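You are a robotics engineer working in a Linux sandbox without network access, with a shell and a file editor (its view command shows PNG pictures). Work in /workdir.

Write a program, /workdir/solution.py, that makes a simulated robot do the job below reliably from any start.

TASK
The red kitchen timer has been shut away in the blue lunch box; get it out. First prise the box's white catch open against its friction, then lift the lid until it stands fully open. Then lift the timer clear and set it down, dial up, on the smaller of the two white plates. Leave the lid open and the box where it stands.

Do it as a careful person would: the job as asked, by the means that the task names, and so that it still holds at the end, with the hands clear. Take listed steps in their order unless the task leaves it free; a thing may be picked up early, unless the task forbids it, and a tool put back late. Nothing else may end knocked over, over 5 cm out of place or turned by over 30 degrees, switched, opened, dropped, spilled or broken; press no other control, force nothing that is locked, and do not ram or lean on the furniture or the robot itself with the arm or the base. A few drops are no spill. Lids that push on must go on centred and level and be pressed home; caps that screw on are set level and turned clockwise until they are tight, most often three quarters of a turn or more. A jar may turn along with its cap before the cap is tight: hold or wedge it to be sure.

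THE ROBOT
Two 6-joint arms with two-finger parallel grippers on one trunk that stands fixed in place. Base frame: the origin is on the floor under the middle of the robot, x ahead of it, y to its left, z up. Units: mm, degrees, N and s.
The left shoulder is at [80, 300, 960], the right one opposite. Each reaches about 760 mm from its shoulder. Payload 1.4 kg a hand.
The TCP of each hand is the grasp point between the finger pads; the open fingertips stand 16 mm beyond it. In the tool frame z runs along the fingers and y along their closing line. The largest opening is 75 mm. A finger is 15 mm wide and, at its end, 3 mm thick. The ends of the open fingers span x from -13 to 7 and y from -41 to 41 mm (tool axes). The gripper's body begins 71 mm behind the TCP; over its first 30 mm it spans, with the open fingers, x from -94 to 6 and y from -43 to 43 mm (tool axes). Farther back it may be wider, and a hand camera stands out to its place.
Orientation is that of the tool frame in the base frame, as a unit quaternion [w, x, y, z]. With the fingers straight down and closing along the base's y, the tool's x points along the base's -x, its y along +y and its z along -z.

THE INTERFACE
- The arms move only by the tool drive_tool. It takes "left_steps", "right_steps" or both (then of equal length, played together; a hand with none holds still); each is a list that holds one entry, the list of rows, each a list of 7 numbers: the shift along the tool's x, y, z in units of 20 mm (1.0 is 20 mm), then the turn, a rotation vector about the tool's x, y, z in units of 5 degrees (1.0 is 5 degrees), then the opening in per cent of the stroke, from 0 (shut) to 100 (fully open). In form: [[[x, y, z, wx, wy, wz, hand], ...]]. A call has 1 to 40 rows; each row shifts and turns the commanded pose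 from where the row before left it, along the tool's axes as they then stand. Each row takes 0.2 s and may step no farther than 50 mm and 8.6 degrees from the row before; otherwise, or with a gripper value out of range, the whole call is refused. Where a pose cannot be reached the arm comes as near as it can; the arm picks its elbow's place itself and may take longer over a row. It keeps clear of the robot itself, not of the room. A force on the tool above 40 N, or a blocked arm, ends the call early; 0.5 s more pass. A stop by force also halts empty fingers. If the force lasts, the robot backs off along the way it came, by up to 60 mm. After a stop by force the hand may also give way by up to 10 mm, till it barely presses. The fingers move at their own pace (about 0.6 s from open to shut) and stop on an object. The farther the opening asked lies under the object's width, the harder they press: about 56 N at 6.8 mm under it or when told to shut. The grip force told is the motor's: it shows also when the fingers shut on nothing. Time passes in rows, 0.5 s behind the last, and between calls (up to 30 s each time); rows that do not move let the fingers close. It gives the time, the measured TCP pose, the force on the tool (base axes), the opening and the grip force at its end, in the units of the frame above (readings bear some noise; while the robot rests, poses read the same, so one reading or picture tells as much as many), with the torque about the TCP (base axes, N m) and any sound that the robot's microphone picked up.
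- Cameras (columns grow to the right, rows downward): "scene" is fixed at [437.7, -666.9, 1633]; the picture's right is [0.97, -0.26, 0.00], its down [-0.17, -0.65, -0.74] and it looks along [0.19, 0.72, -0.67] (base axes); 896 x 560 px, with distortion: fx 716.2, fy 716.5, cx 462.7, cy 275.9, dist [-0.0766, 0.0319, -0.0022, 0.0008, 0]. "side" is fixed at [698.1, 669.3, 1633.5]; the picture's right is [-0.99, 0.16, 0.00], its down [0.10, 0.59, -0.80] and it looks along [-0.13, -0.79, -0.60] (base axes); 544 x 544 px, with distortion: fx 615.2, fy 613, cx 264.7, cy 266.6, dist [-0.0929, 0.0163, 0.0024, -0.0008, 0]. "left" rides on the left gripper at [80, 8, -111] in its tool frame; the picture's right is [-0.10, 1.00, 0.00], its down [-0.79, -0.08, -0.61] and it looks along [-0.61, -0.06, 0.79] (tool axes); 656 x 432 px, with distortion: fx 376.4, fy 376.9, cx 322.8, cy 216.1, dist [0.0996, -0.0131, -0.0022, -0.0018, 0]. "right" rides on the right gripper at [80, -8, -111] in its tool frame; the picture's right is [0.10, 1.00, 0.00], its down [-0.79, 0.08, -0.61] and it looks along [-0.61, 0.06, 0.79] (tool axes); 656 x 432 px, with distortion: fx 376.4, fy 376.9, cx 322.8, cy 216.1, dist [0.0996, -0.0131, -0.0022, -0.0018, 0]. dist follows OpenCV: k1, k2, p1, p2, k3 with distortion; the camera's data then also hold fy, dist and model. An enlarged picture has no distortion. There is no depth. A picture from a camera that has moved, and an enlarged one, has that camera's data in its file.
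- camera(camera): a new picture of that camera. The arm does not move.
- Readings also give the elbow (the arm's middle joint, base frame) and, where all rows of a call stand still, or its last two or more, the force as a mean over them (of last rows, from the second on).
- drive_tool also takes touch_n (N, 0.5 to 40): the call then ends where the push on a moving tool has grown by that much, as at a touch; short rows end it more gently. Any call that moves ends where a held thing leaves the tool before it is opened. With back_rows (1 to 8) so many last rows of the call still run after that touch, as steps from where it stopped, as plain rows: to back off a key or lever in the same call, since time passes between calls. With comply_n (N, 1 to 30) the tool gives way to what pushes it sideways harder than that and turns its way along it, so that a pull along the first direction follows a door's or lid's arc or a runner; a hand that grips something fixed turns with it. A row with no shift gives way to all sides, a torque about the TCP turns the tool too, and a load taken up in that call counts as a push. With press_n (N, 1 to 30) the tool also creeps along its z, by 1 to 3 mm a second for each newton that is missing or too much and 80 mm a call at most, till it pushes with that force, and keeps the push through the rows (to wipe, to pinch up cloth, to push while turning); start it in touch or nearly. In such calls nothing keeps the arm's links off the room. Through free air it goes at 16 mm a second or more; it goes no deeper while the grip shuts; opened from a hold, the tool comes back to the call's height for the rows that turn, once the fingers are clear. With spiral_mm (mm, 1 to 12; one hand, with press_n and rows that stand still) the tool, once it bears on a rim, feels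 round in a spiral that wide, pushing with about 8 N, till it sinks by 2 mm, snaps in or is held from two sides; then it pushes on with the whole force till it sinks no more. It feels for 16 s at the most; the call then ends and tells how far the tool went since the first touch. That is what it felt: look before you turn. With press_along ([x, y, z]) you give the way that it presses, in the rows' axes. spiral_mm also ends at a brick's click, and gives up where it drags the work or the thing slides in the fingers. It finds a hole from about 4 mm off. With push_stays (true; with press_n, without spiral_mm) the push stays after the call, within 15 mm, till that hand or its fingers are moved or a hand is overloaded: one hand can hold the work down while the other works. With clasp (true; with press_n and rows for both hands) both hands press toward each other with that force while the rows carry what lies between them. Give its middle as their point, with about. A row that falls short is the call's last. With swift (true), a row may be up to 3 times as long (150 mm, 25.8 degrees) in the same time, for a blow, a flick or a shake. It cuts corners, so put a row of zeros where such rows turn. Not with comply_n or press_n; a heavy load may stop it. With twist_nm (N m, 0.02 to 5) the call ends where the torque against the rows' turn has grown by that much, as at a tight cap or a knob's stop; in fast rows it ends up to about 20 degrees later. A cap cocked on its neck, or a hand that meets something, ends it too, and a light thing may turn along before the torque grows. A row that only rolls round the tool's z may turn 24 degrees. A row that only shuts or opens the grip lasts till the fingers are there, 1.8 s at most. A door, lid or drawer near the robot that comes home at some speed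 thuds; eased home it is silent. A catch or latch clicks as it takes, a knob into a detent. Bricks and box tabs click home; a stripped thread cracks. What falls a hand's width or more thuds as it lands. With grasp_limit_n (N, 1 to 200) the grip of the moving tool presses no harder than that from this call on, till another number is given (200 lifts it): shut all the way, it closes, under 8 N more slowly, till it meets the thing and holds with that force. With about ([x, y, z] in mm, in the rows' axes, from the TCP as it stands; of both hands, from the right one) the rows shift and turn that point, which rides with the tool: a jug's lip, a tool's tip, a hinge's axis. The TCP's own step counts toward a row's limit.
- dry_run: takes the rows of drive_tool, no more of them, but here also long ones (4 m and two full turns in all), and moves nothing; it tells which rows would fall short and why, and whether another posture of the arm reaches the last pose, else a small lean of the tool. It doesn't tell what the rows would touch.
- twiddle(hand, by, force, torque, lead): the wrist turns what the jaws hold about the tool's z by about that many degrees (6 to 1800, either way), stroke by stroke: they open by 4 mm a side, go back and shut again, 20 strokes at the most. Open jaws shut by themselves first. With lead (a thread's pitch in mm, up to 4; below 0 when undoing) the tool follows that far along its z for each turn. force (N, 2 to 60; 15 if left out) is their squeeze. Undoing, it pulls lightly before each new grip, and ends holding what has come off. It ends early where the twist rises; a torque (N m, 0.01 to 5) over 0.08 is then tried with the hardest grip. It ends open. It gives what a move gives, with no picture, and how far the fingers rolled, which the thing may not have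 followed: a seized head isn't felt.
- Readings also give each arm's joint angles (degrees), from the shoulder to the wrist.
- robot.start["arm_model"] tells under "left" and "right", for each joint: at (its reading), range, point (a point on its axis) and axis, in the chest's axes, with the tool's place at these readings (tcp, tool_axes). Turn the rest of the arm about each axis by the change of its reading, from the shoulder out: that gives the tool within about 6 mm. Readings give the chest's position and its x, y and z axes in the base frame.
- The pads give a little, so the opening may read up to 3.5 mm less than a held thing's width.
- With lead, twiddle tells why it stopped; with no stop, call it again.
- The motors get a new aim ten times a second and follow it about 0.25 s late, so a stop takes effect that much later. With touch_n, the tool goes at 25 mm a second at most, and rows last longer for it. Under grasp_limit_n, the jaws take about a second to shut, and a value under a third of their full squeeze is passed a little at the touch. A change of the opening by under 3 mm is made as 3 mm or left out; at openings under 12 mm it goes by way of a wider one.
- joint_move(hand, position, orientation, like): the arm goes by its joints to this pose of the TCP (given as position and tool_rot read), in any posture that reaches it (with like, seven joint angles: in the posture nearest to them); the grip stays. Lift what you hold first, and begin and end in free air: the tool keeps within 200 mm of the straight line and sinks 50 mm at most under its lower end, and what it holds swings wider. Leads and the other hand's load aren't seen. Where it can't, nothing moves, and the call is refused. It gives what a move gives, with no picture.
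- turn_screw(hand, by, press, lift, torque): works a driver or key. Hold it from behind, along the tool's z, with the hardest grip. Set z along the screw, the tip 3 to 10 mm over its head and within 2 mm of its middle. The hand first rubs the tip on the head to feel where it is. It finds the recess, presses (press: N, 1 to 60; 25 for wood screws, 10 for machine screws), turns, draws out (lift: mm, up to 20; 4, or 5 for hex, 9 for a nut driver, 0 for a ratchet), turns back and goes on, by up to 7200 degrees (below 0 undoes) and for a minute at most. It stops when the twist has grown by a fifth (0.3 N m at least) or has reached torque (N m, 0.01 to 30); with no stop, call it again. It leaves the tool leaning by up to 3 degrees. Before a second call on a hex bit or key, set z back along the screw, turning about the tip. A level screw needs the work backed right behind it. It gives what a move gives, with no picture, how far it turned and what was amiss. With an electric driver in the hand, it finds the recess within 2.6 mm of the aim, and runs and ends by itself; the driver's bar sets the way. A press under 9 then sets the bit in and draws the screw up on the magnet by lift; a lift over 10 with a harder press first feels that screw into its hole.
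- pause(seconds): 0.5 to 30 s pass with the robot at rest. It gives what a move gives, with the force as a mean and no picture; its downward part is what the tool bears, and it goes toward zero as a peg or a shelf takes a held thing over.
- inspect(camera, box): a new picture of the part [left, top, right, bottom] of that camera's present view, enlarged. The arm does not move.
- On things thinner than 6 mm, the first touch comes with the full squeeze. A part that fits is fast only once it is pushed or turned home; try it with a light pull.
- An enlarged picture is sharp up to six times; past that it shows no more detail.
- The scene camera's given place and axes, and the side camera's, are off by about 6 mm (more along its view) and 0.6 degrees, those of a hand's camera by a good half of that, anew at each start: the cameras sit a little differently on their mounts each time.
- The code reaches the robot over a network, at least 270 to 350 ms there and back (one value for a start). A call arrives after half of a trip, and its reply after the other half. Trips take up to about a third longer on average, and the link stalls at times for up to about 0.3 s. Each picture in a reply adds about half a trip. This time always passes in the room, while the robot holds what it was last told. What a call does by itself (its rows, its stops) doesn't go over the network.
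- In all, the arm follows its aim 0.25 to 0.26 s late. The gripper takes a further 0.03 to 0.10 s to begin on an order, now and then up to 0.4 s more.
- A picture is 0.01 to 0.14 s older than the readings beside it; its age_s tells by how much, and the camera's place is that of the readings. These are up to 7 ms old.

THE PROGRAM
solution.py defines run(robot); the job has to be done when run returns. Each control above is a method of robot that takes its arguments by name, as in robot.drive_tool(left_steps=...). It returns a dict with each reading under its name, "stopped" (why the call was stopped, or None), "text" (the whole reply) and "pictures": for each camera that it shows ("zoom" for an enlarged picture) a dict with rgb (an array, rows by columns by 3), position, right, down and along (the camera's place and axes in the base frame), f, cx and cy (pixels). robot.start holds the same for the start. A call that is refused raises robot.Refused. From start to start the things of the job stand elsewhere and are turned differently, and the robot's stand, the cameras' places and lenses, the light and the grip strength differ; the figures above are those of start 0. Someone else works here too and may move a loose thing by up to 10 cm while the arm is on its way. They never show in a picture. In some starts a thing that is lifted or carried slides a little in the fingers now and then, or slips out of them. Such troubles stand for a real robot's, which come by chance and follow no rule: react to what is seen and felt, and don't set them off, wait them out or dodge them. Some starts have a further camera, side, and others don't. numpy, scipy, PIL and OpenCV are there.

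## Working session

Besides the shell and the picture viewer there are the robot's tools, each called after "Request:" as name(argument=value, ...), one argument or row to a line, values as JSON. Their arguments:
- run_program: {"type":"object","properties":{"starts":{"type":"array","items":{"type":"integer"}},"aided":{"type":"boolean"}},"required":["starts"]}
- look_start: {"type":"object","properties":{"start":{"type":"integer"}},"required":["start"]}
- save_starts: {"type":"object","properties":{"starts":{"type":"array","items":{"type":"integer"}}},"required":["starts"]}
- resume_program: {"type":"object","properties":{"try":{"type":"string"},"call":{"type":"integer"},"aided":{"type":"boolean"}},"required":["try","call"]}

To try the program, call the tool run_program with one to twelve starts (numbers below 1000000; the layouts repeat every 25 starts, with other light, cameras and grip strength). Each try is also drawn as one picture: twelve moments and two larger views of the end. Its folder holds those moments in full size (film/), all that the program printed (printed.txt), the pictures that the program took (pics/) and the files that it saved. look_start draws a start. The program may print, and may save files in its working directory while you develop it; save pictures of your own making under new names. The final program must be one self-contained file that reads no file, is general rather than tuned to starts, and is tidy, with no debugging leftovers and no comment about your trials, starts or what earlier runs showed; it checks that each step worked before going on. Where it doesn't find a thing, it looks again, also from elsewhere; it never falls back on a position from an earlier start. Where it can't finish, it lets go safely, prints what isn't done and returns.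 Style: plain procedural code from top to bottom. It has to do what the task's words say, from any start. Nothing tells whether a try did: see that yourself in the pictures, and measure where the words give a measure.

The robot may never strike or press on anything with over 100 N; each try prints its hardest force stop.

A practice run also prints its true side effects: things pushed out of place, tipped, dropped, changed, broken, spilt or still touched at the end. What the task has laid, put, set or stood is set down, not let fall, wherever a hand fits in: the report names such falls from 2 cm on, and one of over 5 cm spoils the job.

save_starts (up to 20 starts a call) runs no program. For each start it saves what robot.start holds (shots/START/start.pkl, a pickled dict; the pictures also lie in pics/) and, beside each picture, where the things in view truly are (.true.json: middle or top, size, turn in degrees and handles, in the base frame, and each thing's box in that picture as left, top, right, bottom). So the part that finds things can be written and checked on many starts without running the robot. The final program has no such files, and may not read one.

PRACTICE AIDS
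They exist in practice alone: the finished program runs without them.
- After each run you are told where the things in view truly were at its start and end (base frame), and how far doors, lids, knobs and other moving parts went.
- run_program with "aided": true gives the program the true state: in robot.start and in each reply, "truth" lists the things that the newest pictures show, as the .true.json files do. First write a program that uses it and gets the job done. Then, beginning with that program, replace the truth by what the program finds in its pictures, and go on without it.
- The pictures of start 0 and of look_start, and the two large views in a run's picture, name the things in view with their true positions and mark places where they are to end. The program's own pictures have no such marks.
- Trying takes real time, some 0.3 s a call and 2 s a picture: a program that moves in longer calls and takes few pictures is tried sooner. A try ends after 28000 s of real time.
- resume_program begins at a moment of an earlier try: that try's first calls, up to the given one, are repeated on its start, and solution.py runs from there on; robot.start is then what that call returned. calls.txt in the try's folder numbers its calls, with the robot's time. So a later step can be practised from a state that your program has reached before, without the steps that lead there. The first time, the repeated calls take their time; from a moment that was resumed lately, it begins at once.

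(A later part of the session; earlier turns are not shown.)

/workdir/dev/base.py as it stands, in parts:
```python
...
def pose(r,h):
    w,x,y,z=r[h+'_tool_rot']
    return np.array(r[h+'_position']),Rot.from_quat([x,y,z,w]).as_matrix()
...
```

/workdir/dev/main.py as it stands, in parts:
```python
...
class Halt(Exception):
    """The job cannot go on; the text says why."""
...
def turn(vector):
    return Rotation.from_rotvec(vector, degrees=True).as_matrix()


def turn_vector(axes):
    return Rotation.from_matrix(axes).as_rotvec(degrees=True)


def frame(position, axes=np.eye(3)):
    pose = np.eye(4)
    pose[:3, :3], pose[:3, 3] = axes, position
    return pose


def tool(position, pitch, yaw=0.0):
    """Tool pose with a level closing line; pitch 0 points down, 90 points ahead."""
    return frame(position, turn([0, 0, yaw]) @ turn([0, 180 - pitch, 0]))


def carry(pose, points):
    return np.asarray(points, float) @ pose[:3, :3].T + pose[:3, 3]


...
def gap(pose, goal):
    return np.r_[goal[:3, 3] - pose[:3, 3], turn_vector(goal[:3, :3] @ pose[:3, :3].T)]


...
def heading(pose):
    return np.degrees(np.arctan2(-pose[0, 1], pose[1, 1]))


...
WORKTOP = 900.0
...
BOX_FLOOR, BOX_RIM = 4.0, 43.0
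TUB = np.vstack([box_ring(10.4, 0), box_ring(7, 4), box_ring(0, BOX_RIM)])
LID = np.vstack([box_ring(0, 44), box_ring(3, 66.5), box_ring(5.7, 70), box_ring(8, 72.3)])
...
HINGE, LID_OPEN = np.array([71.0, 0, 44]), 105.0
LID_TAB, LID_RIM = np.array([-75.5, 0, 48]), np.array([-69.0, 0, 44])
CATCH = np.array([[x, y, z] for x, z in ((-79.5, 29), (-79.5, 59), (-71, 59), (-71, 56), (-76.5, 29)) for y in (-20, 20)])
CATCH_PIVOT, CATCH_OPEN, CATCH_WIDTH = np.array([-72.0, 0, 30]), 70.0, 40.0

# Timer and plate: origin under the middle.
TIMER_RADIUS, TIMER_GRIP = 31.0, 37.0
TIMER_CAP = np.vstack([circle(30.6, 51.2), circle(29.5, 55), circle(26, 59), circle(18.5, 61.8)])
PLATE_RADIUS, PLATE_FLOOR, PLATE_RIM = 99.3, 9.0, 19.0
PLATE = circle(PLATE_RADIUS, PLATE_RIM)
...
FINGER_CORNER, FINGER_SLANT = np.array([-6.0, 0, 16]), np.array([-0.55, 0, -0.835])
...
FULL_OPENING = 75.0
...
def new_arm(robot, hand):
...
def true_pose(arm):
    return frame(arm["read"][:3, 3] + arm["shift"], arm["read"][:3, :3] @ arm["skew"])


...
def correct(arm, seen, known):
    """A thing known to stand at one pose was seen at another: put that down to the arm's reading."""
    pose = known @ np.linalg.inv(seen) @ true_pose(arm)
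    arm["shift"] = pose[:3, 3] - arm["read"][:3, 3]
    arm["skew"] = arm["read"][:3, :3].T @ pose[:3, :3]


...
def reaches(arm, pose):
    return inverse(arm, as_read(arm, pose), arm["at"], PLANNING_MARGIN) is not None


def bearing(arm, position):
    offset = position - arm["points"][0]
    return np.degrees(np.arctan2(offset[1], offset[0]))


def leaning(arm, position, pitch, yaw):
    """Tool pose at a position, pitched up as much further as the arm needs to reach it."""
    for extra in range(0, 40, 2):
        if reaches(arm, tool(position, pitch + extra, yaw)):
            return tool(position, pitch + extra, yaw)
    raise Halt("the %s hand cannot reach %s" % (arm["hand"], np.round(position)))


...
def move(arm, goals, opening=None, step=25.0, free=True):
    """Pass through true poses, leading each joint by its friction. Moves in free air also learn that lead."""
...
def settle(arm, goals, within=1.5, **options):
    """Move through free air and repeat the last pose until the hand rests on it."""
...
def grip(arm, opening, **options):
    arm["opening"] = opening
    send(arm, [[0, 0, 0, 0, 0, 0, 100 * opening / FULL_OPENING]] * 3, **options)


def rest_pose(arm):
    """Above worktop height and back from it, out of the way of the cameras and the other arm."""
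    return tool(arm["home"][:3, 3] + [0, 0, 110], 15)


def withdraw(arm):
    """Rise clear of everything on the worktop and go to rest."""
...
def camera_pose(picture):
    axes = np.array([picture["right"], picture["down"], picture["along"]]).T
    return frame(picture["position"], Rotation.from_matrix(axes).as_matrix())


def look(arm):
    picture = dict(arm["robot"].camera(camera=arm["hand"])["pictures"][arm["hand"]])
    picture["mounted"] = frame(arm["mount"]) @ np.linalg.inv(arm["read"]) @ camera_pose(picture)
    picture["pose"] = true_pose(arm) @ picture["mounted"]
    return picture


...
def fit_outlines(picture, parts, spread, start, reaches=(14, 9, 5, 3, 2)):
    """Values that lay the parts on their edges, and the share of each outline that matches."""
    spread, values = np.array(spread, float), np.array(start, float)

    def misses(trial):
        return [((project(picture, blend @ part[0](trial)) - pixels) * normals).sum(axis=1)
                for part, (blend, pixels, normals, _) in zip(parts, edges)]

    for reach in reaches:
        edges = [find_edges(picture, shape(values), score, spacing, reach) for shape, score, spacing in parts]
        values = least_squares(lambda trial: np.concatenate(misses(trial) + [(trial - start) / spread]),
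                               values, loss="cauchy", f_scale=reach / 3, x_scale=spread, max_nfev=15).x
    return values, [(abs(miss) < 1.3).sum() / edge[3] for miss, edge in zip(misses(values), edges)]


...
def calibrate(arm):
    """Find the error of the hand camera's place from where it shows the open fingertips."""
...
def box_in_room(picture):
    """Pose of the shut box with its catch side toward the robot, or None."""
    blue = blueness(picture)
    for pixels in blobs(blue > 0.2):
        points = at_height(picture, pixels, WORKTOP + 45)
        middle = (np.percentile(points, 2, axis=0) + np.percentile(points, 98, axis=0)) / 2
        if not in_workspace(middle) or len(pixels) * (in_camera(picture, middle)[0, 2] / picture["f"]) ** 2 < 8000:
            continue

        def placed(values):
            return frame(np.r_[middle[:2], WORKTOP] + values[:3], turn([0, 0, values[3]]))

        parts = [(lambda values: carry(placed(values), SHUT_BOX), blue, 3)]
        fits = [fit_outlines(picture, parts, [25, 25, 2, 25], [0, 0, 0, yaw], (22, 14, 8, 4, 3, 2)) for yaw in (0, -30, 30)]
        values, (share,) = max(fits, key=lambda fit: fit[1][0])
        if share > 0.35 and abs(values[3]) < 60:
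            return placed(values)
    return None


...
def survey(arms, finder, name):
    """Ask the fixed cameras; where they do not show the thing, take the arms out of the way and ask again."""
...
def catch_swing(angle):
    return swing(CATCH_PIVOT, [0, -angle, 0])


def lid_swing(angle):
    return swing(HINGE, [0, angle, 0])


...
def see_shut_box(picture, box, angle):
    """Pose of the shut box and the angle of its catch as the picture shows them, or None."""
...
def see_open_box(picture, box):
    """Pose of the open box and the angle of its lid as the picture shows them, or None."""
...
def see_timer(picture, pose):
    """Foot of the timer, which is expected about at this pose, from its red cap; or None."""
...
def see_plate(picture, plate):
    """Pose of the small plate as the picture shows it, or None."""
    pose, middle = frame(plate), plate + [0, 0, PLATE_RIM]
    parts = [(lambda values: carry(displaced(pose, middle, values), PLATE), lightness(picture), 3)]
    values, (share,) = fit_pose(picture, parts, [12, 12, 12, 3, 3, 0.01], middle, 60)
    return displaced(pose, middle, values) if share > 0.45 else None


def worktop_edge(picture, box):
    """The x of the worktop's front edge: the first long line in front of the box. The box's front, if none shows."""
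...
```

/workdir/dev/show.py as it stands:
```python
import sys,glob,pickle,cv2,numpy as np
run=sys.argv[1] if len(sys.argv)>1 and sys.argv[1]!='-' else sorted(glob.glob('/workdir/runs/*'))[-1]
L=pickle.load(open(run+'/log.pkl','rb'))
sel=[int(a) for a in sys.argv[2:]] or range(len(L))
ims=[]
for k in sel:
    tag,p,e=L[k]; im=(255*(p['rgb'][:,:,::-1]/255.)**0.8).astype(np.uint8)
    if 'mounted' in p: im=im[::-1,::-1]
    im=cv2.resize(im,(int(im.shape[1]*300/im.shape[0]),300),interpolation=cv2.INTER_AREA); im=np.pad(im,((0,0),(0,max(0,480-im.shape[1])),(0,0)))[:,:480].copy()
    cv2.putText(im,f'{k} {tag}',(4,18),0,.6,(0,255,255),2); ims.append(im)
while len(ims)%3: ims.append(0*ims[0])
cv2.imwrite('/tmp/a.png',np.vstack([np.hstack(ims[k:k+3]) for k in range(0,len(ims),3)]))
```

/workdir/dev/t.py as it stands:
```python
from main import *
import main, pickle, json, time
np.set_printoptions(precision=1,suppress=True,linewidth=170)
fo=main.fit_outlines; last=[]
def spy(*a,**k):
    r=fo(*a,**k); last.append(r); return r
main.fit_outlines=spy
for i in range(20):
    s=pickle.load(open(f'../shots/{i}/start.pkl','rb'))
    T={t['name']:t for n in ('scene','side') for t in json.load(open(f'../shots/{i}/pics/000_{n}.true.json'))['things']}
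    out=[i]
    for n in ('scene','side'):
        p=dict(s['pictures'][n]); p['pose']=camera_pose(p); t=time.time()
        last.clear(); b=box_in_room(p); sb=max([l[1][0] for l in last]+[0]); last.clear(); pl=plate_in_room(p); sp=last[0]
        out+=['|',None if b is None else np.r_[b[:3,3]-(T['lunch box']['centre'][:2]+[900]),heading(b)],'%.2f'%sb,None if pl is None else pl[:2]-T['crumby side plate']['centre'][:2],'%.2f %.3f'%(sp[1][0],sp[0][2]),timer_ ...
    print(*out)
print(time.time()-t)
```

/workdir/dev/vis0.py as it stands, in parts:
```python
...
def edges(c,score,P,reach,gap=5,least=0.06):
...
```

View /tmp/a.png

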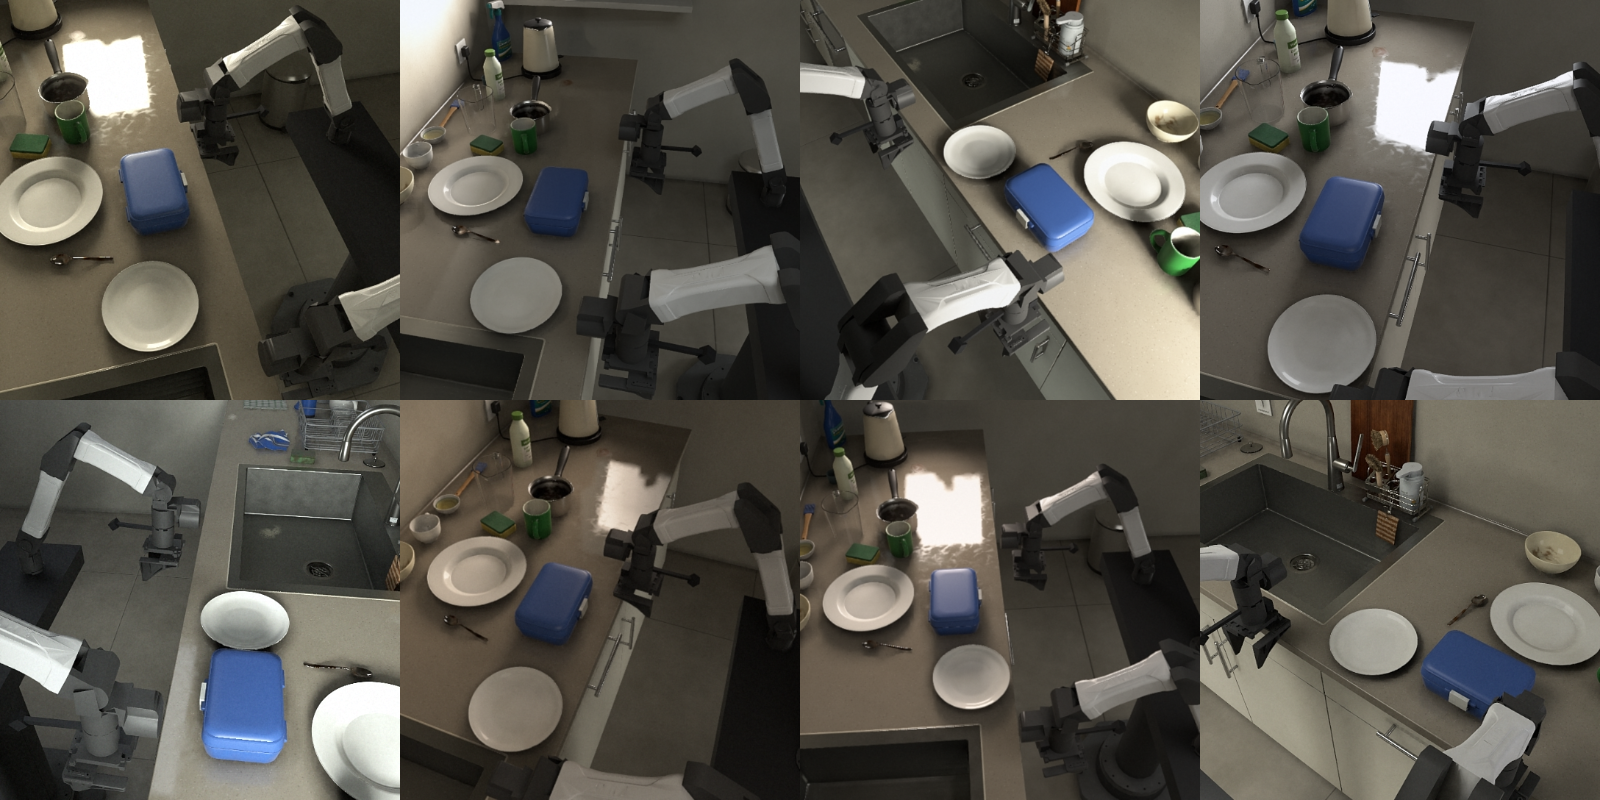

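```bash
cd /workdir/dev; python3 - <<'E'
s=open('main.py').read()
s=s.replace('''/ picture["f"]) ** 2 < 8000:''','''/ picture["f"]) ** 2 < 4000:''')
s=s.replace('''            return frame(np.r_[middle[:2], WORKTOP] + values[:3], turn([0, 0, values[3]]))''','''            return frame(np.r_[middle[:2] + values[:2], WORKTOP], turn([0, 0, values[2]]))''')
s=s.replace('''fit_outlines(picture, parts, [25, 25, 2, 25], [0, 0, 0, yaw], (22, 14, 8, 4, 3, 2))''','''fit_outlines(picture, parts, [25, 25, 25], [0, 0, yaw], (22, 14, 8, 4, 3, 2))''')
s=s.replace("abs(values[3]) < 60","abs(values[2]) < 60")
s+='''

# ---------------------------------------------------------------- opening the box

def upright(pose):
    return frame([pose[0, 3], pose[1, 3], WORKTOP], turn([0, 0, heading(pose)]))


def prepare(arm):
    """Calibrate the hand's camera, against other backgrounds if need be, and bring the hand to rest."""
    if not arm["mount"].any() and not calibrate(arm):
        for pitch in (15, 30, 45):
            move(arm, [tool(rest_pose(arm)[:3, 3], pitch)], opening=FULL_OPENING)
            if calibrate(arm):
                break
    withdraw(arm)


def see_catch(picture, box, angle):
    """Like see_shut_box, but also tries other angles of the catch than the expected one."""
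    for guess in (angle, 0, CATCH_OPEN / 2, CATCH_OPEN):
        seen = see_shut_box(picture, box, guess)
        if seen is not None:
            return seen
    return None


def face_box(arms):
    """Bring the nearer hand before the shut box. Gives that arm, the box's pose and the worktop's edge."""
    for _ in range(4):
        box = survey(arms, box_in_room, "lunch box")
        arm = min(arms, key=lambda arm: np.linalg.norm(arm["points"][0] - box[:3, 3]))
        prepare(arm)
        settle(arm, [leaning(arm, carry(box, [-150, 0, 115]), 28, heading(box))], within=5)
        picture = look(arm)
        seen = see_catch(picture, box, 0)
        if seen is not None and np.linalg.norm(seen[0][:3, 3] - box[:3, 3]) < 40:
            correct(arm, seen[0], box)
            picture["pose"] = true_pose(arm) @ picture["mounted"]
            return arm, box, worktop_edge(picture, box)
        withdraw(arm)
    raise Halt("the lunch box did not show in the hand's camera")


def swing_catch(arm, box, angle):
    """Pinch the catch by its sides and turn it one stroke about its pivot. Gives the angle it should have now."""
    sine = np.sin(np.radians(angle))
    pinch = box @ tool([-87 - 5 * sine, 0, 50 - 8 * sine], 41)
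    settle(arm, [frame(-8 * box[:3, 0]) @ pinch])
    move(arm, [pinch], step=4, free=False)
    grip(arm, 0, grasp_limit_n=30)
    if abs(arm["width"] - CATCH_WIDTH) < 3.5:
        stroke = min(39.0, CATCH_OPEN + 2 - angle)
        held = np.linalg.inv(box) @ true_pose(arm)
        move(arm, [box @ catch_swing(part) @ held for part in np.linspace(0, stroke, int(stroke / 3) + 2)[1:]], free=False)
        angle += stroke
    grip(arm, CATCH_GAP)
    move(arm, [frame(-12 * box[:3, 0]) @ true_pose(arm)])
    return angle


def prop(angle, point, along, pitch):
    """Tool pose in the box frame at which a point of the lid lies that far along the fingers' slanting edges."""
    return tool(carry(lid_swing(angle), point), pitch) @ frame(-FINGER_CORNER - along * FINGER_SLANT)


def lift_lid(arm, box):
    """Raise the lid by its tab, then carry it by its rim on both fingers until it tips back."""
    under = box @ prop(0, LID_TAB, 20, 55)
    settle(arm, [frame(-10 * box[:3, 0]) @ under], opening=CATCH_GAP)
    move(arm, [under], step=4, free=False)
    path = [prop(angle, LID_TAB, 20, pitch) for angle, pitch in ((5, 55), (10, 56), (18, 72))]
    path += [prop(angle, LID_RIM, np.interp(angle, [25, 45, 65], [12.4, 16, 22]), 80) for angle in range(25, 86, 5)]
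    move(arm, [box @ pose for pose in path], step=7, free=False)
    move(arm, [leaning(arm, carry(box, [-20, 0, 170]), 70, heading(box))])


def open_box(arms, undone):
    """Open the catch and then the lid, looking after every stroke. Gives the box's pose and the worktop's edge."""
    arm, box, edge = face_box(arms)
    angle = 0.0
    for _ in range(10):
        settle(arm, [box @ tool([-112 - angle / 10, 0, 52], 42)], opening=CATCH_GAP)
        seen = see_catch(look(arm), box, angle)
        if seen is None:
            withdraw(arm)
            arm, box, edge = face_box(arms)
            continue
        box, angle = upright(seen[0]), seen[1]
        correct(arm, seen[0], box)
        if angle < CATCH_OPEN - 7:
            angle = swing_catch(arm, box, angle)
            continue
        undone.discard("open the catch")
        lift_lid(arm, box)
        for place, pitch in (([-110, 0, 140], 40), ([-150, 0, 130], 28)):
            settle(arm, [leaning(arm, carry(box, place), pitch, heading(box))], within=5, opening=FULL_OPENING)
            seen = see_open_box(look(arm), box)
            if seen is not None and seen[1] > LID_OPEN - 8:
                box = upright(seen[0])
                correct(arm, seen[0], box)
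                undone.discard("open the lid")
                return box, edge
    raise Halt("the lunch box did not come open")


# ---------------------------------------------------------------- moving the timer

def hold_pose(arm, foot, pitch):
    return tool(foot + [0, 0, TIMER_GRIP], pitch, bearing(arm, foot))


def hover_pose(arm, foot, pitch, rise):
    return leaning(arm, foot + [0, 0, TIMER_GRIP + rise], pitch, bearing(arm, foot))


def view(arm, foot):
    """Look down at a place on the worktop from well above it."""
    yaw = bearing(arm, foot)
    settle(arm, [leaning(arm, foot + turn([0, 0, yaw]) @ [-110, 0, 135], 38, yaw)], within=5, opening=FULL_OPENING)
    return look(arm)


def level_gap(first, second):
    return np.linalg.norm((first - second)[:2])


def hold_pitch(arm, *feet):
    """The steepest pitch at which the arm can hold the timer at all these places, or None."""
    for pitch in HOLD_PITCHES:
        if all(reaches(arm, hold_pose(arm, foot + [0, 0, 8], pitch)) for foot in feet):
            return pitch
    return None


def plate_spot(arm, plate, pitch):
    """The place on the plate nearest to its middle that the arm reaches at this pitch, or None."""
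    toward = turn([0, 0, bearing(arm, plate)])[:, 0]
    for offset in range(0, 49, 3):
        spot = plate - offset * toward + [0, 0, PLATE_FLOOR]
        if reaches(arm, hold_pose(arm, spot, pitch)):
            return spot
    return None


def handover_spot(arms, box, plate, edge):
    """The roomiest place on the worktop, between box and plate, that both arms reach."""
    spots = np.mgrid[edge + 42:edge + 170:4, box[1, 3]:plate[1]:60j, WORKTOP:WORKTOP:1j].reshape(3, -1).T
    body = carry(box, np.vstack([TUB, carry(catch_swing(CATCH_OPEN), CATCH), carry(lid_swing(LID_OPEN), LID)]))
    hull = cv2.convexHull(body[:, :2].astype(np.float32))
    room = np.array([min(-cv2.pointPolygonTest(hull, (float(x), float(y)), True) - 12, np.hypot(x - plate[0], y - plate[1]) - PLATE_RADIUS, x - edge + 8)
                     for x, y, _ in spots])
    for index in np.argsort(-room)[:200:4]:
        if room[index] > 42 and all(hold_pitch(arm, spots[index]) for arm in arms):
            return spots[index]
    raise Halt("no hand reaches both the timer and the plate")


def plan_carry(arms, timer, plate, box, edge):
    """Which arm takes the timer, at what pitch and where to."""
    able = [arm for arm in arms if hold_pitch(arm, timer)]
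    if not able:
        raise Halt("the timer is out of reach")
    arm = min(able, key=lambda arm: level_gap(arm["points"][0], plate))
    spot = plate_spot(arm, plate, HOLD_PITCHES[-1])
    if spot is None:
        spot = handover_spot(arms, box, plate, edge)
    return arm, hold_pitch(arm, timer, spot) or HOLD_PITCHES[-1], spot


def holding(arm):
    return abs(arm["width"] - 2 * TIMER_RADIUS) < 7


def pick(arm, timer, pitch):
    """Close in on the timer under the camera's eye and grip it. Gives its foot, or None."""
    for _ in range(3):
        near = carry(hold_pose(arm, timer, pitch), [0, 0, -62])
        settle(arm, [leaning(arm, near, pitch, bearing(arm, timer))], opening=FULL_OPENING)
        expected, timer = timer, see_timer(look(arm), frame(timer))
        if timer is None:
            return None
        if np.linalg.norm(timer - expected) < 5:
            break
    settle(arm, [hold_pose(arm, timer, pitch)], step=10, within=2.5)
    grip(arm, 0, grasp_limit_n=200)
    return timer if holding(arm) else None


def let_go(arm):
    """Open the hand and draw it back along its fingers."""
    grip(arm, FULL_OPENING)
    here = true_pose(arm)
    move(arm, [leaning(arm, carry(here, [0, 0, -65]), np.degrees(np.arccos(-here[2, 2])), heading(here))], step=12)


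def set_down(arm, spot, pitch):
    """Lower the timer until the hand no longer follows, ease the push and let go."""
    goal = hold_pose(arm, spot, pitch)
    settle(arm, [hover_pose(arm, spot, pitch, 16)], step=10, within=2.5)
    for depth in range(-4, 30, 4):
        lower = leaning(arm, goal[:3, 3] - [0, 0, depth], pitch, heading(goal))
        moved = move(arm, [lower], step=5, free=False)
        if not moved or not holding(arm) or true_pose(arm)[2, 3] - lower[2, 3] > 4.5:
            break
    move(arm, [frame([0, 0, -1.5]) @ true_pose(arm)], free=False)
    let_go(arm)


def transport(arm, timer, spot, pitch, box):
    """Lift the gripped timer, take it sideways clear of the lid and set it down. False where it is lost on the way."""
    x, y, _ = carry(np.linalg.inv(box), timer)
    rise = BOX_RIM + 20 if abs(x) < 70 and abs(y) < 105 else PLATE_RIM + 15
    aside = np.r_[min(timer[0], spot[0]), timer[1] + 0.62 * (spot[1] - timer[1]), timer[2]]
    move(arm, [hover_pose(arm, timer, pitch, rise)], step=10)
    if holding(arm):
        look(arm)
        move(arm, [hover_pose(arm, aside, pitch, rise)], step=18)
    if holding(arm):
        look(arm)
        move(arm, [hover_pose(arm, spot, pitch, 32)], step=14)
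    if not holding(arm):
        return False
    set_down(arm, spot, pitch)
    return True


def find_timer(arms, arm, timer):
    """Foot of the timer as the hand's camera shows it: where it is expected, or else where the fixed cameras see it."""
    for _ in range(3):
        seen = see_timer(view(arm, timer), frame(timer))
        if seen is not None:
            return seen
        withdraw(arm)
        timer = survey(arms, timer_in_room, "timer")
    raise Halt("the timer was not found standing upright")


def move_timer(arms, box, edge):
    """Carry the timer to the plate's middle, in two legs where one arm does not reach that far."""
    arm = min(arms, key=lambda arm: np.linalg.norm(arm["points"][0] - box[:3, 3]))
    timer = find_timer(arms, arm, carry(box, [0, 0, BOX_FLOOR]))
    for _ in range(6):
        plate = survey(arms, plate_in_room, "small plate")
        if level_gap(timer, plate) < 27:
            return
        chosen, pitch, spot = plan_carry(arms, timer, plate, box, edge)
        if chosen is not arm:
            withdraw(arm)
            arm = chosen
            prepare(arm)
            seen = see_plate(view(arm, plate), plate)
            if seen is not None:
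                correct(arm, seen, frame(plate))
        timer = find_timer(arms, arm, timer)
        gripped = pick(arm, timer, pitch)
        if gripped is not None and transport(arm, gripped, spot, pitch, box):
            timer = spot
        else:
            let_go(arm)
        timer = find_timer(arms, arm, timer)
    raise Halt("the timer did not come to stand on the plate")


def run(robot):
    arms = [new_arm(robot, "right"), new_arm(robot, "left")]
    undone = {"open the catch", "open the lid", "stand the timer on the small plate"}
    try:
        box, edge = open_box(arms, undone)
        move_timer(arms, box, edge)
        print("Done: the lunch box stands open and the timer is on the small plate.")
    except (Halt, robot.Refused) as reason:
        print("Stopped, as %s. Not done: %s." % (reason, ", ".join(sorted(undone))))
    for arm in arms:
        withdraw(arm)
'''
s=s.replace('''CATCH_PIVOT, CATCH_OPEN, CATCH_WIDTH = np.array([-72.0, 0, 30]), 70.0, 40.0
''','''CATCH_PIVOT, CATCH_OPEN, CATCH_WIDTH, CATCH_GAP = np.array([-72.0, 0, 30]), 70.0, 40.0, 57.0
''')
s=s.replace('''TIMER_RADIUS, TIMER_GRIP = 31.0, 37.0
''','''TIMER_RADIUS, TIMER_GRIP = 31.0, 37.0
HOLD_PITCHES = (46, 49, 52, 55, 58)
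''')
open('main.py','w').write(s)
E
cat > dbg2.py <<'E'


# ======== development wrappers
import pickle, time as _time
np.set_printoptions(precision=1,suppress=True,linewidth=200)
LOG=[]; G=globals(); STATE={'truth':{}, 'calls':0}
ZOOM=False
def _keep(tag,picture,**extra):
    LOG.append((tag,picture,extra))
def _truth(r):
    for t in r.get('truth',[]) or []: STATE['truth'][t['name']]=t
def _tr():
    T=STATE['truth']; o=[]
    for k,n in (('lunch box catch','c'),('lunch box lid','l')):
        if k in T: o.append('%s=%.0f'%(n,T[k]['now']))
    for k,n in (('lunch box','box'),('kitchen timer','tim'),('crumby side plate','pl')):
        if k in T: o.append('%s=%s'%(n,[int(v) for v in T[k]['centre']]+[int(T[k]['yaw'])]+([T[k]['tilt']] if T[k]['tilt'] else [])))
    return ' '.join(o)
def _pose(p):
    return '%s p%.0f y%.0f'%(p[:3,3],np.degrees(np.arccos(-p[2,2])),heading(p))
class _Robot:
    def __init__(s,r): s.r=r; s.start=r.start; s.Refused=r.Refused; _truth(r.start)
    def __getattr__(s,n):
        def f(**k):
            rep=getattr(s.r,n)(**k); STATE['calls']+=1; _truth(rep); STATE['t']=rep.get('time'); STATE['rep']=rep
            if rep.get('stopped') or 'out of reach' in rep['text']: print('  !! call',STATE['calls'],rep['stopped'],rep['text'][:200].replace('\n',' | '))
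            for l in rep['text'].split('\n'):
                if 'sound' in l or 'microphone' in l: print('  ~~ call',STATE['calls'],l[:120])
            if n=='camera' and k['camera'] in('scene','side'):
                p=dict(rep['pictures'][k['camera']]); p['pose']=camera_pose(p); _keep(k['camera'],p)
            return rep
        return f
def _wrap(name,after):
    f=G[name]
    def g(*a,**k):
        r=f(*a,**k); after(r,*a,**k); return r
    G[name]=g
FIT=[None]
_wrap('fit_outlines',lambda r,*a,**k:FIT.__setitem__(0,r))
def _fit(): return '%s %s'%(FIT[0][0],(100*np.array(FIT[0][1])).astype(int))
_wrap('look',lambda r,arm:_keep('%s%d'%(arm['hand'][0],STATE['calls']),r,tcp=true_pose(arm),truth=dict(STATE['truth'])))
def _seen(name):
    def after(r,picture,*a):
        LOG[-1][2].setdefault('fits',[]).append((name,a,r))
        print('%3d'%STATE['calls'],name,'FAIL' if r is None else 'ok',_fit(),'' if r is None else (r if name=='see_timer' else ('%.0f'%r[1] if isinstance(r,tuple) else r[:3,3])),_tr() if name!='see_timer' else '')
    return after
for n in ('see_shut_box','see_open_box','see_timer','see_plate'): _wrap(n,_seen(n))
_wrap('calibrate',lambda r,arm:print('calibrate',arm['hand'],r,_fit()))
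_wrap('correct',lambda r,arm,*a:print('    shift',arm['shift'],'skew',turn_vector(arm['skew'])))
_wrap('survey',lambda r,arms,f,n:print('%3d'%STATE['calls'],'survey',n,r if r.ndim==1 else (r[:3,3],round(heading(r),1))))
_wrap('grip',lambda r,arm,o,**k:print('%3d'%STATE['calls'],'grip',o,'->',arm['width'],_pose(true_pose(arm)),'F',STATE['rep'][arm['hand']+'_contact_force']))
_wrap('worktop_edge',lambda r,*a:print('edge',r))
_wrap('plan_carry',lambda r,arms,t,p,*a:print('plan',r[0]['hand'],r[1],r[2],'off %.0f'%level_gap(r[2],p)))
_run=run
def run(robot):
    try: _run(_Robot(robot))
    finally:
        print('calls',STATE['calls'],'time',STATE.get('t'))
        for t,p,e in LOG: p['rgb']=np.asarray(p['rgb'])
        pickle.dump(LOG,open('log.pkl','wb'))
E
cat > build.sh <<'E'
#!/bin/bash
cd /workdir/dev; cat main.py dbg2.py $@ > ../solution.py; python3 -m py_compile ../solution.py && echo built
E
chmod +x build.sh; ./build.sh; python3 t.py | cut -c1-150
```

```text
built
0 | [0.  3.1 0.  0.3] 0.63 [-0.8  8.6] 1.00 1.017 None | [-5.6 -3.7  0.  -0.1] 0.76 [-5.1 -4.4] 1.00 1.014 None
1 | [-9.1 -8.3  0.   0.5] 0.74 [-11.3  -9.8] 1.00 1.000 None | [-3.2  0.1  0.   0.4] 0.85 [-3.2 -0.4] 1.00 1.006 None
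2 | [-17.9   1.8   0.    0.7] 0.84 [-20.3  -0.5] 1.00 0.998 None | [-1.9 -1.6  0.   0.2] 0.71 [-0.4 -1.2] 1.00 1.017 None
3 | [-6.7  0.2  0.  -0.2] 0.61 [-5.8 -1.6] 1.00 1.008 None | [-2.1 -2.1  0.  -0.2] 0.78 [-0.8 -2.6] 1.00 0.999 None
4 | [ 5.9 -0.3  0.  -0.2] 0.57 [8.5 1.9] 1.00 1.024 None | [ 0.1 -1.9  0.   0.1] 0.95 [ 0.5 -2.3] 1.00 1.006 None
5 | [-1.4  9.1  0.   0.2] 0.68 [-2.  10.8] 0.99 1.008 None | [-9.1 12.6  0.   0.6] 0.85 [-9.3 15.4] 1.00 1.017 None
6 | [ 5.1 -4.5  0.   1.8] 0.63 [ 1.5 -5.7] 1.00 1.004 None | [8.7 8.  0.  0.1] 0.75 [9.1 4.6] 0.98 1.000 None
7 | [13.2 -2.4  0.   0.4] 0.78 [15.9 -0.5] 1.00 1.018 None | [ 3.   2.8  0.  -0.5] 0.85 [3.7 1.1] 1.00 1.010 None
8 | [13.9 -5.3  0.   0.1] 0.69 [16.9 -1.3] 0.99 1.015 None | [ 2.  -3.3  0.   0.4] 0.87 [ 2.6 -2.5] 1.00 1.009 None
9 | [-5.5 14.8  0.   0. ] 0.75 [-6.9 21.2] 1.00 1.020 None | [4.7 0.6 0.  0.7] 0.88 [4.2 2. ] 1.00 1.012 None
10 | [-1.2 -6.9  0.   0.5] 0.71 [-3.5 -7.1] 1.00 1.004 None | [ 2.6 -7.5  0.   1.3] 0.59 [ 1.6 -6.7] 1.00 1.019 None
11 | [ 3.7 -2.3  0.   0.6] 0.86 [ 2.8 -3.5] 0.96 1.006 None | [-0.5  6.2  0.   0.4] 0.82 [-0.8  9.2] 1.00 1.019 None
12 | [15.9  2.1  0.   0.7] 0.61 [17.5  0.8] 1.00 1.009 None | [ 9.4 -6.6  0.   0.6] 0.93 [ 6.8 -6.8] 0.69 1.008 None
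13 | [ 4.6  0.9  0.  -1.2] 0.64 [ 6.5 -1.9] 0.96 1.007 None | [-11.8   7.2   0.   -0.2] 0.86 [-10.7   5.1] 1.00 1.006 None
14 | [ 7.2  7.2  0.  -0.2] 0.60 [ 5.6 15.7] 0.87 1.029 None | [ 1.2 -9.5  0.   0.1] 0.73 [ 1.6 -9.4] 1.00 1.011 None
15 | [19.   8.7  0.   0.2] 0.49 [18.2 16.8] 1.00 1.031 None | [ 0.6 -1.7  0.  -0.2] 0.82 [ 0.8 -2.1] 0.97 1.008 None
16 | [-19.1   0.2   0.   -0.7] 0.73 [-15.5  -0.9] 1.00 1.008 None | [ 2.5 11.   0.   0.7] 0.81 [ 1.8 12.7] 1.00 1.011 None
17 | [-6.2  5.2  0.   0.6] 0.56 [-8.3 13.7] 0.99 1.022 None | [-12.    1.4   0.    0.3] 0.71 [-11.1   0.9] 1.00 1.004 None
18 | [ 3.6 15.4  0.   0.5] 0.60 [ 1.3 18.4] 1.00 1.033 None | [-0.7 -2.7  0.   0.1] 0.91 [-1.  -2.1] 0.99 1.011 None
19 | [2.5 9.4 0.  0.7] 0.89 [0.7 9.6] 1.00 1.011 None | [ 1.6 -4.6  0.  -1.4] 0.78 [ 1.8 -3.8] 0.78 1.013 None
0.14400362968444824
```

Request:
run_program(
  starts=[2],
  aided=true,
)

```text
start 2: the program ran to its end; ended at 105 s after 69 calls; force stops 0; side effects: none; picture: runs/008_start2/film.png
truly, at the start (base frame, mm): lunch box catch middle [594.0, -220.0, 944.0], turned to 0.0 degrees (shut 0.0, open 70.0); lunch box lid middle [667.0, -220.0, 967.0], turned to -0.0 degrees (shut 0.0, open 105.0); crumby side plate middle [639.0, 60.0, 910.0], turned -150.0 degrees; lunch box middle [670.0, -220.0, 921.0], turned -90.0 degrees; cutlery unit drawer middle [798.0, -180.0, 777.0], slid to 0.0 (shut 0.0, open 565.0)
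truly, at the end (base frame, mm): lunch box catch middle [585.0, -223.0, 931.0], turned to 70.0 degrees (shut 0.0, open 70.0); lunch box lid middle [782.0, -220.0, 1010.0], turned to 105.0 degrees (shut 0.0, open 105.0); kitchen timer middle [632.0, 65.0, 923.0], turned -64.0 degrees; crumby side plate middle [639.0, 60.0, 910.0], turned -150.0 degrees; lunch box middle [670.0, -222.0, 921.0], turned -89.0 degrees; dial middle [632.0, 65.0, 954.0], turned to 0.2 degrees (shut 0.0, open 355.0)
truly, parts that move: lunch box catch turns from 0 (shut) to 70 (open) degrees: 0 at the start, 0 to 70 on the way, 70 at the end; lunch box lid turns from 0 (shut) to 105 (open) degrees: -0 at the start, -0 to 105 on the way, 105 at the end; cutlery unit drawer slides from 0 (shut) to 565 (open) mm: 0 at the start, 0 to 0 on the way, 0 at the end; dial turns from 0 (shut) to 355 (open) degrees: 0 at the start, 0 to 0.2 on the way, 0.2 at the end
  1 survey lunch box (array([ 652.2, -218.1,  900. ]), np.float64(0.8))
calibrate right True [-2.3  0.6  5.5] [63 61]
  5 see_shut_box ok [13.9  1.1 -3.7  1.9  2.3 -1.1  0.3] [82 65] 0 c=0 l=-0 box=[670, -220, 921, -90] pl=[639, 60, 910, -150]
    shift [-17.5   0.2  -0. ] skew [ 1.2 -2.3 -1.9]
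edge 508.1597014000174
  8 see_shut_box ok [ 0.5 -3.5 -2.9  0.  -1.5 -0.3  1.9] [74 72] 2 c=0 l=-0 box=[670, -220, 921, -90] pl=[639, 60, 910, -150]
    shift [-16.1   0.2   3.9] skew [ 1.2 -0.8 -1.8]
 12 grip 0 -> 39.4 [ 566.8 -222.4  949.7] p41 y1 F [-0.5, 0.9, 0.5]
 14 grip 57.0 -> 56.7 [ 557.8 -221.2  931.7] p79 y1 F [2.0, -0.3, 0.9]
 18 see_shut_box ok [-2.6 -0.9 -0.8 -0.1 -0.1  0.3 -3.5] [ 69 100] 37 c=38 l=-0 box=[667, -221, 921, -90] pl=[639, 60, 910, -150]
    shift [-16.    0.1   4.8] skew [ 1.1 -0.7 -1.7]
 22 grip 0 -> 39.4 [ 560.1 -223.1  944.7] p41 y1 F [-2.9, -0.3, -0.5]
 24 grip 57.0 -> 57.4 [ 553.3 -223.7  929. ] p75 y1 F [-0.1, -0.7, 2.0]
 30 see_shut_box FAIL [-0. -0. -0.  0.  0. -0. -0.] [18 12]  c=70 l=-0 box=[661, -222, 921, -89] tim=[661, -222, 921, -89] pl=[639, 60, 910, -150]
 30 see_shut_box FAIL [-6.4 -1.4  1.   0.6  0.4  2.6 28.2] [75 25]  c=70 l=-0 box=[661, -222, 921, -89] tim=[661, -222, 921, -89] pl=[639, 60, 910, -150]
 30 see_shut_box FAIL [-6.2 -0.5  0.7  0.4  0.2  1.8 16.3] [73 55]  c=70 l=-0 box=[661, -222, 921, -89] tim=[661, -222, 921, -89] pl=[639, 60, 910, -150]
 30 see_shut_box ok [-6.3  0.6  0.8  0.   0.3  1.  -1.8] [73 98] 68 c=70 l=-0 box=[661, -222, 921, -89] tim=[661, -222, 921, -89] pl=[639, 60, 910, -150]
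    shift [-16.2   0.1   3.8] skew [ 1.2 -0.9 -1.8]
 37 see_open_box ok [ 9.8  0.4 -2.8 -0.  -2.1 -0.   6. ] [58 62  0] 111 c=70 l=105 box=[670, -222, 921, -89] tim=[670, -221, 921, -89] pl=[639, 60, 910, -150]
    shift [-10.9   0.1  10.8] skew [ 1.1  1.1 -1.7]
 39 see_timer ok [ 1.1 -3.5  3.7] [97] [ 656.9 -223.9  907.7] 
 40 survey small plate [618.7  59.3 900. ]
plan right 52 [618.7  59.3 909. ] off 0
 42 see_timer ok [-0.3 -0.1  0. ] [96] [ 656.6 -224.   907.7] 
 47 see_timer ok [2.6 1.2 1.1] [100] [ 659.2 -222.8  908.8] 
 49 grip 0 -> 61.1 [ 659.3 -222.9  946.7] p52 y7 F [-4.7, -1.7, -0.5]
 62 grip 75.0 -> 75.0 [622.9  63.  968. ] p55 y33 F [5.2, 3.6, -0.4]
 66 see_timer ok [3.  2.7 0. ] [99] [621.7  62.  909. ] 
 67 survey small plate [619.   58.4 900. ]
Done: the lunch box stands open and the timer is on the small plate.
calls 69 time 104.7
```

```bash
cd /workdir/dev; python3 show.py; sed -n 48,70p ../runs/008_start2/calls.txt | cut -c1-260; ls ../runs/008_start2/film
```

```text
48 72.3 s drive_tool
49 74.0 s drive_tool
50 76.2 s drive_tool
51 76.6 s camera
52 79.6 s drive_tool
53 79.9 s camera
54 82.8 s drive_tool
55 84.0 s drive_tool
56 85.1 s drive_tool
57 86.2 s drive_tool
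58 87.2 s drive_tool
59 88.2 s drive_tool
60 89.8 s drive_tool
61 90.8 s drive_tool
62 92.5 s drive_tool
63 94.5 s drive_tool
64 96.7 s drive_tool
65 97.7 s drive_tool
66 98.0 s camera
67 98.6 s camera
68 102.9 s drive_tool
69 104.7 s drive_tool
00_0s.png
01_5s.png
02_19s.png
03_29s.png
04_39s.png
05_56s.png
06_62s.png
07_68s.png
08_80s.png
09_91s.png
10_99s.png
11_105s.png
```

View /tmp/a.png

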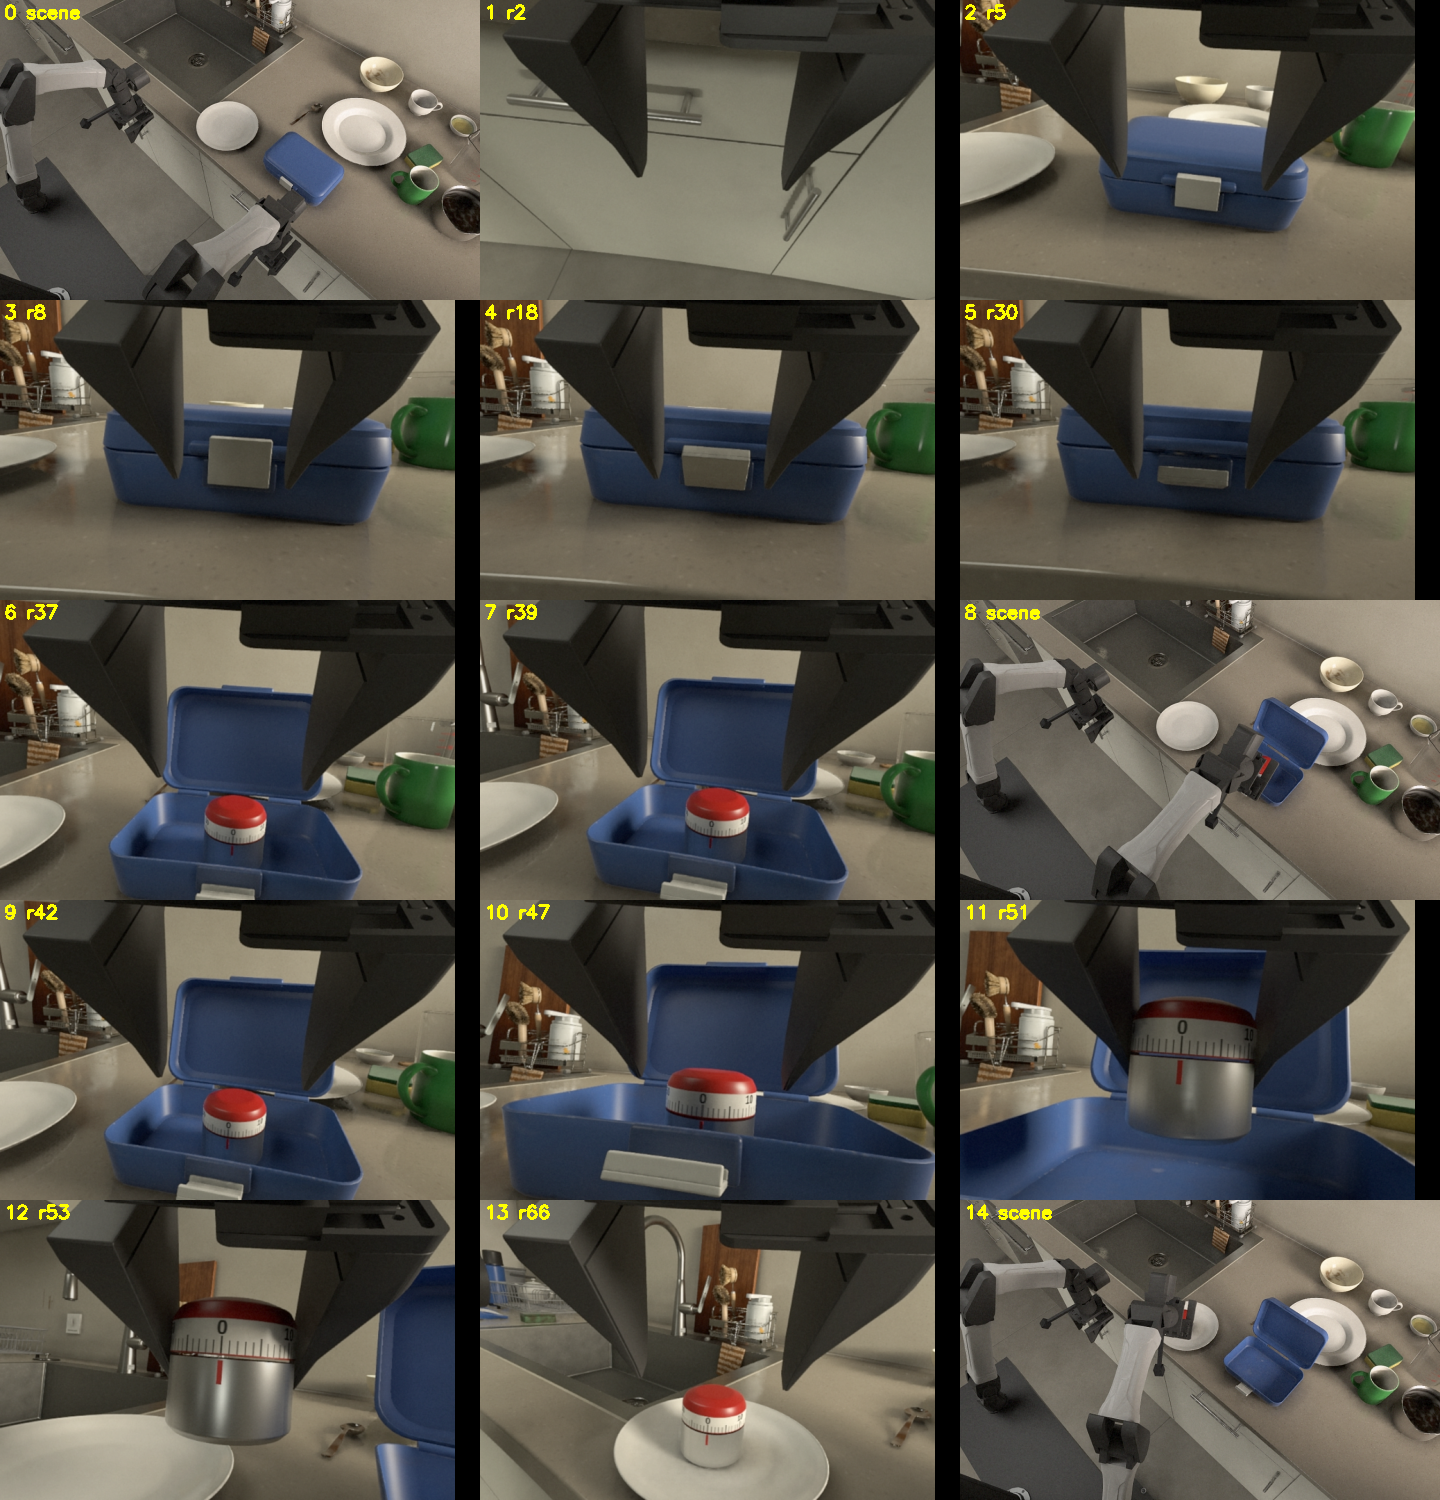

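View /workdir/runs/008_start2/film.png

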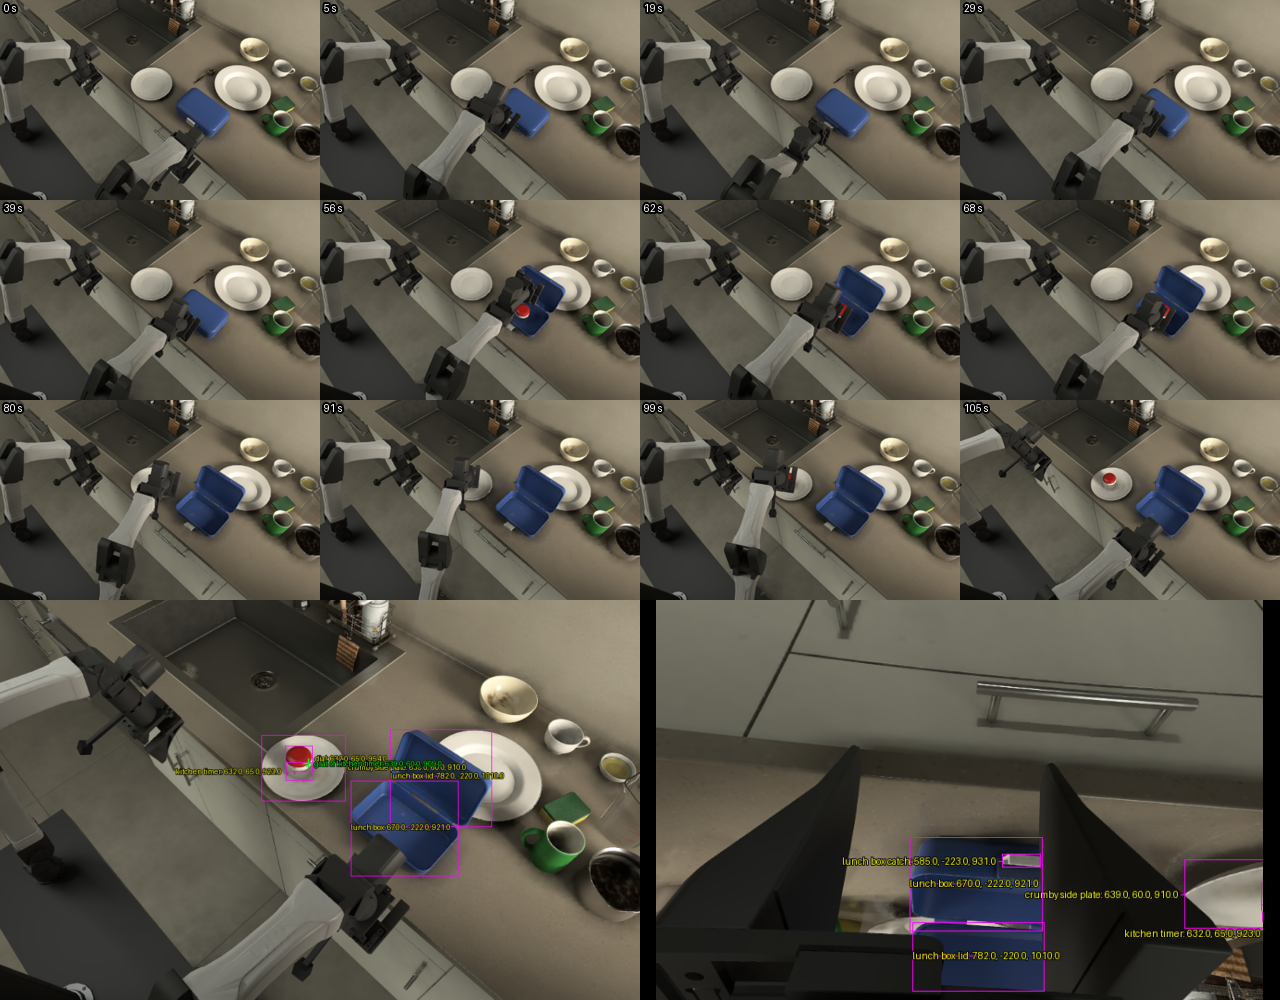

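```bash
cd /workdir/dev; python3 - <<'E'
s=open('main.py').read()
s=s.replace('''        values = least_squares(lambda trial: np.concatenate(misses(trial) + [(trial - start) / spread]),
                               values, loss="cauchy", f_scale=reach / 3, x_scale=spread, max_nfev=15).x
''','''        values = values + least_squares(lambda step: np.concatenate(misses(values + step) + [(values + step - start) / spread]),
                                        0 * values, loss="cauchy", f_scale=reach / 3, x_scale=spread, max_nfev=15).x
''')
s=s.replace("        angle += stroke\n","        angle = min(angle + stroke, CATCH_OPEN)\n")
s=s.replace("PLATE_RADIUS, PLATE_FLOOR, PLATE_RIM = 99.3, 9.0, 19.0","PLATE_RADIUS, PLATE_FLOOR, PLATE_RIM = 99.3, 6.0, 19.0")
open('main.py','w').write(s)
s=open('dbg2.py').read()
s=s.replace("_run=run\n","""VERB=open('moves.txt','w')
def _mv(r,arm,goals,*a,**k):
    print('%3d'%STATE['calls'],arm['hand'][0],'goal',_pose(goals[-1]),'miss',gap(goals[-1],true_pose(arm)),'bias',arm['bias'],'q',arm['joints'],'F',STATE['rep'].get(arm['hand']+'_contact_force'),'w',arm['width'],file=VERB,flush=True)
_wrap('move',_mv)
_run=run
""")
open('dbg2.py','w').write(s)
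E
./build.sh
```

```text
built
```

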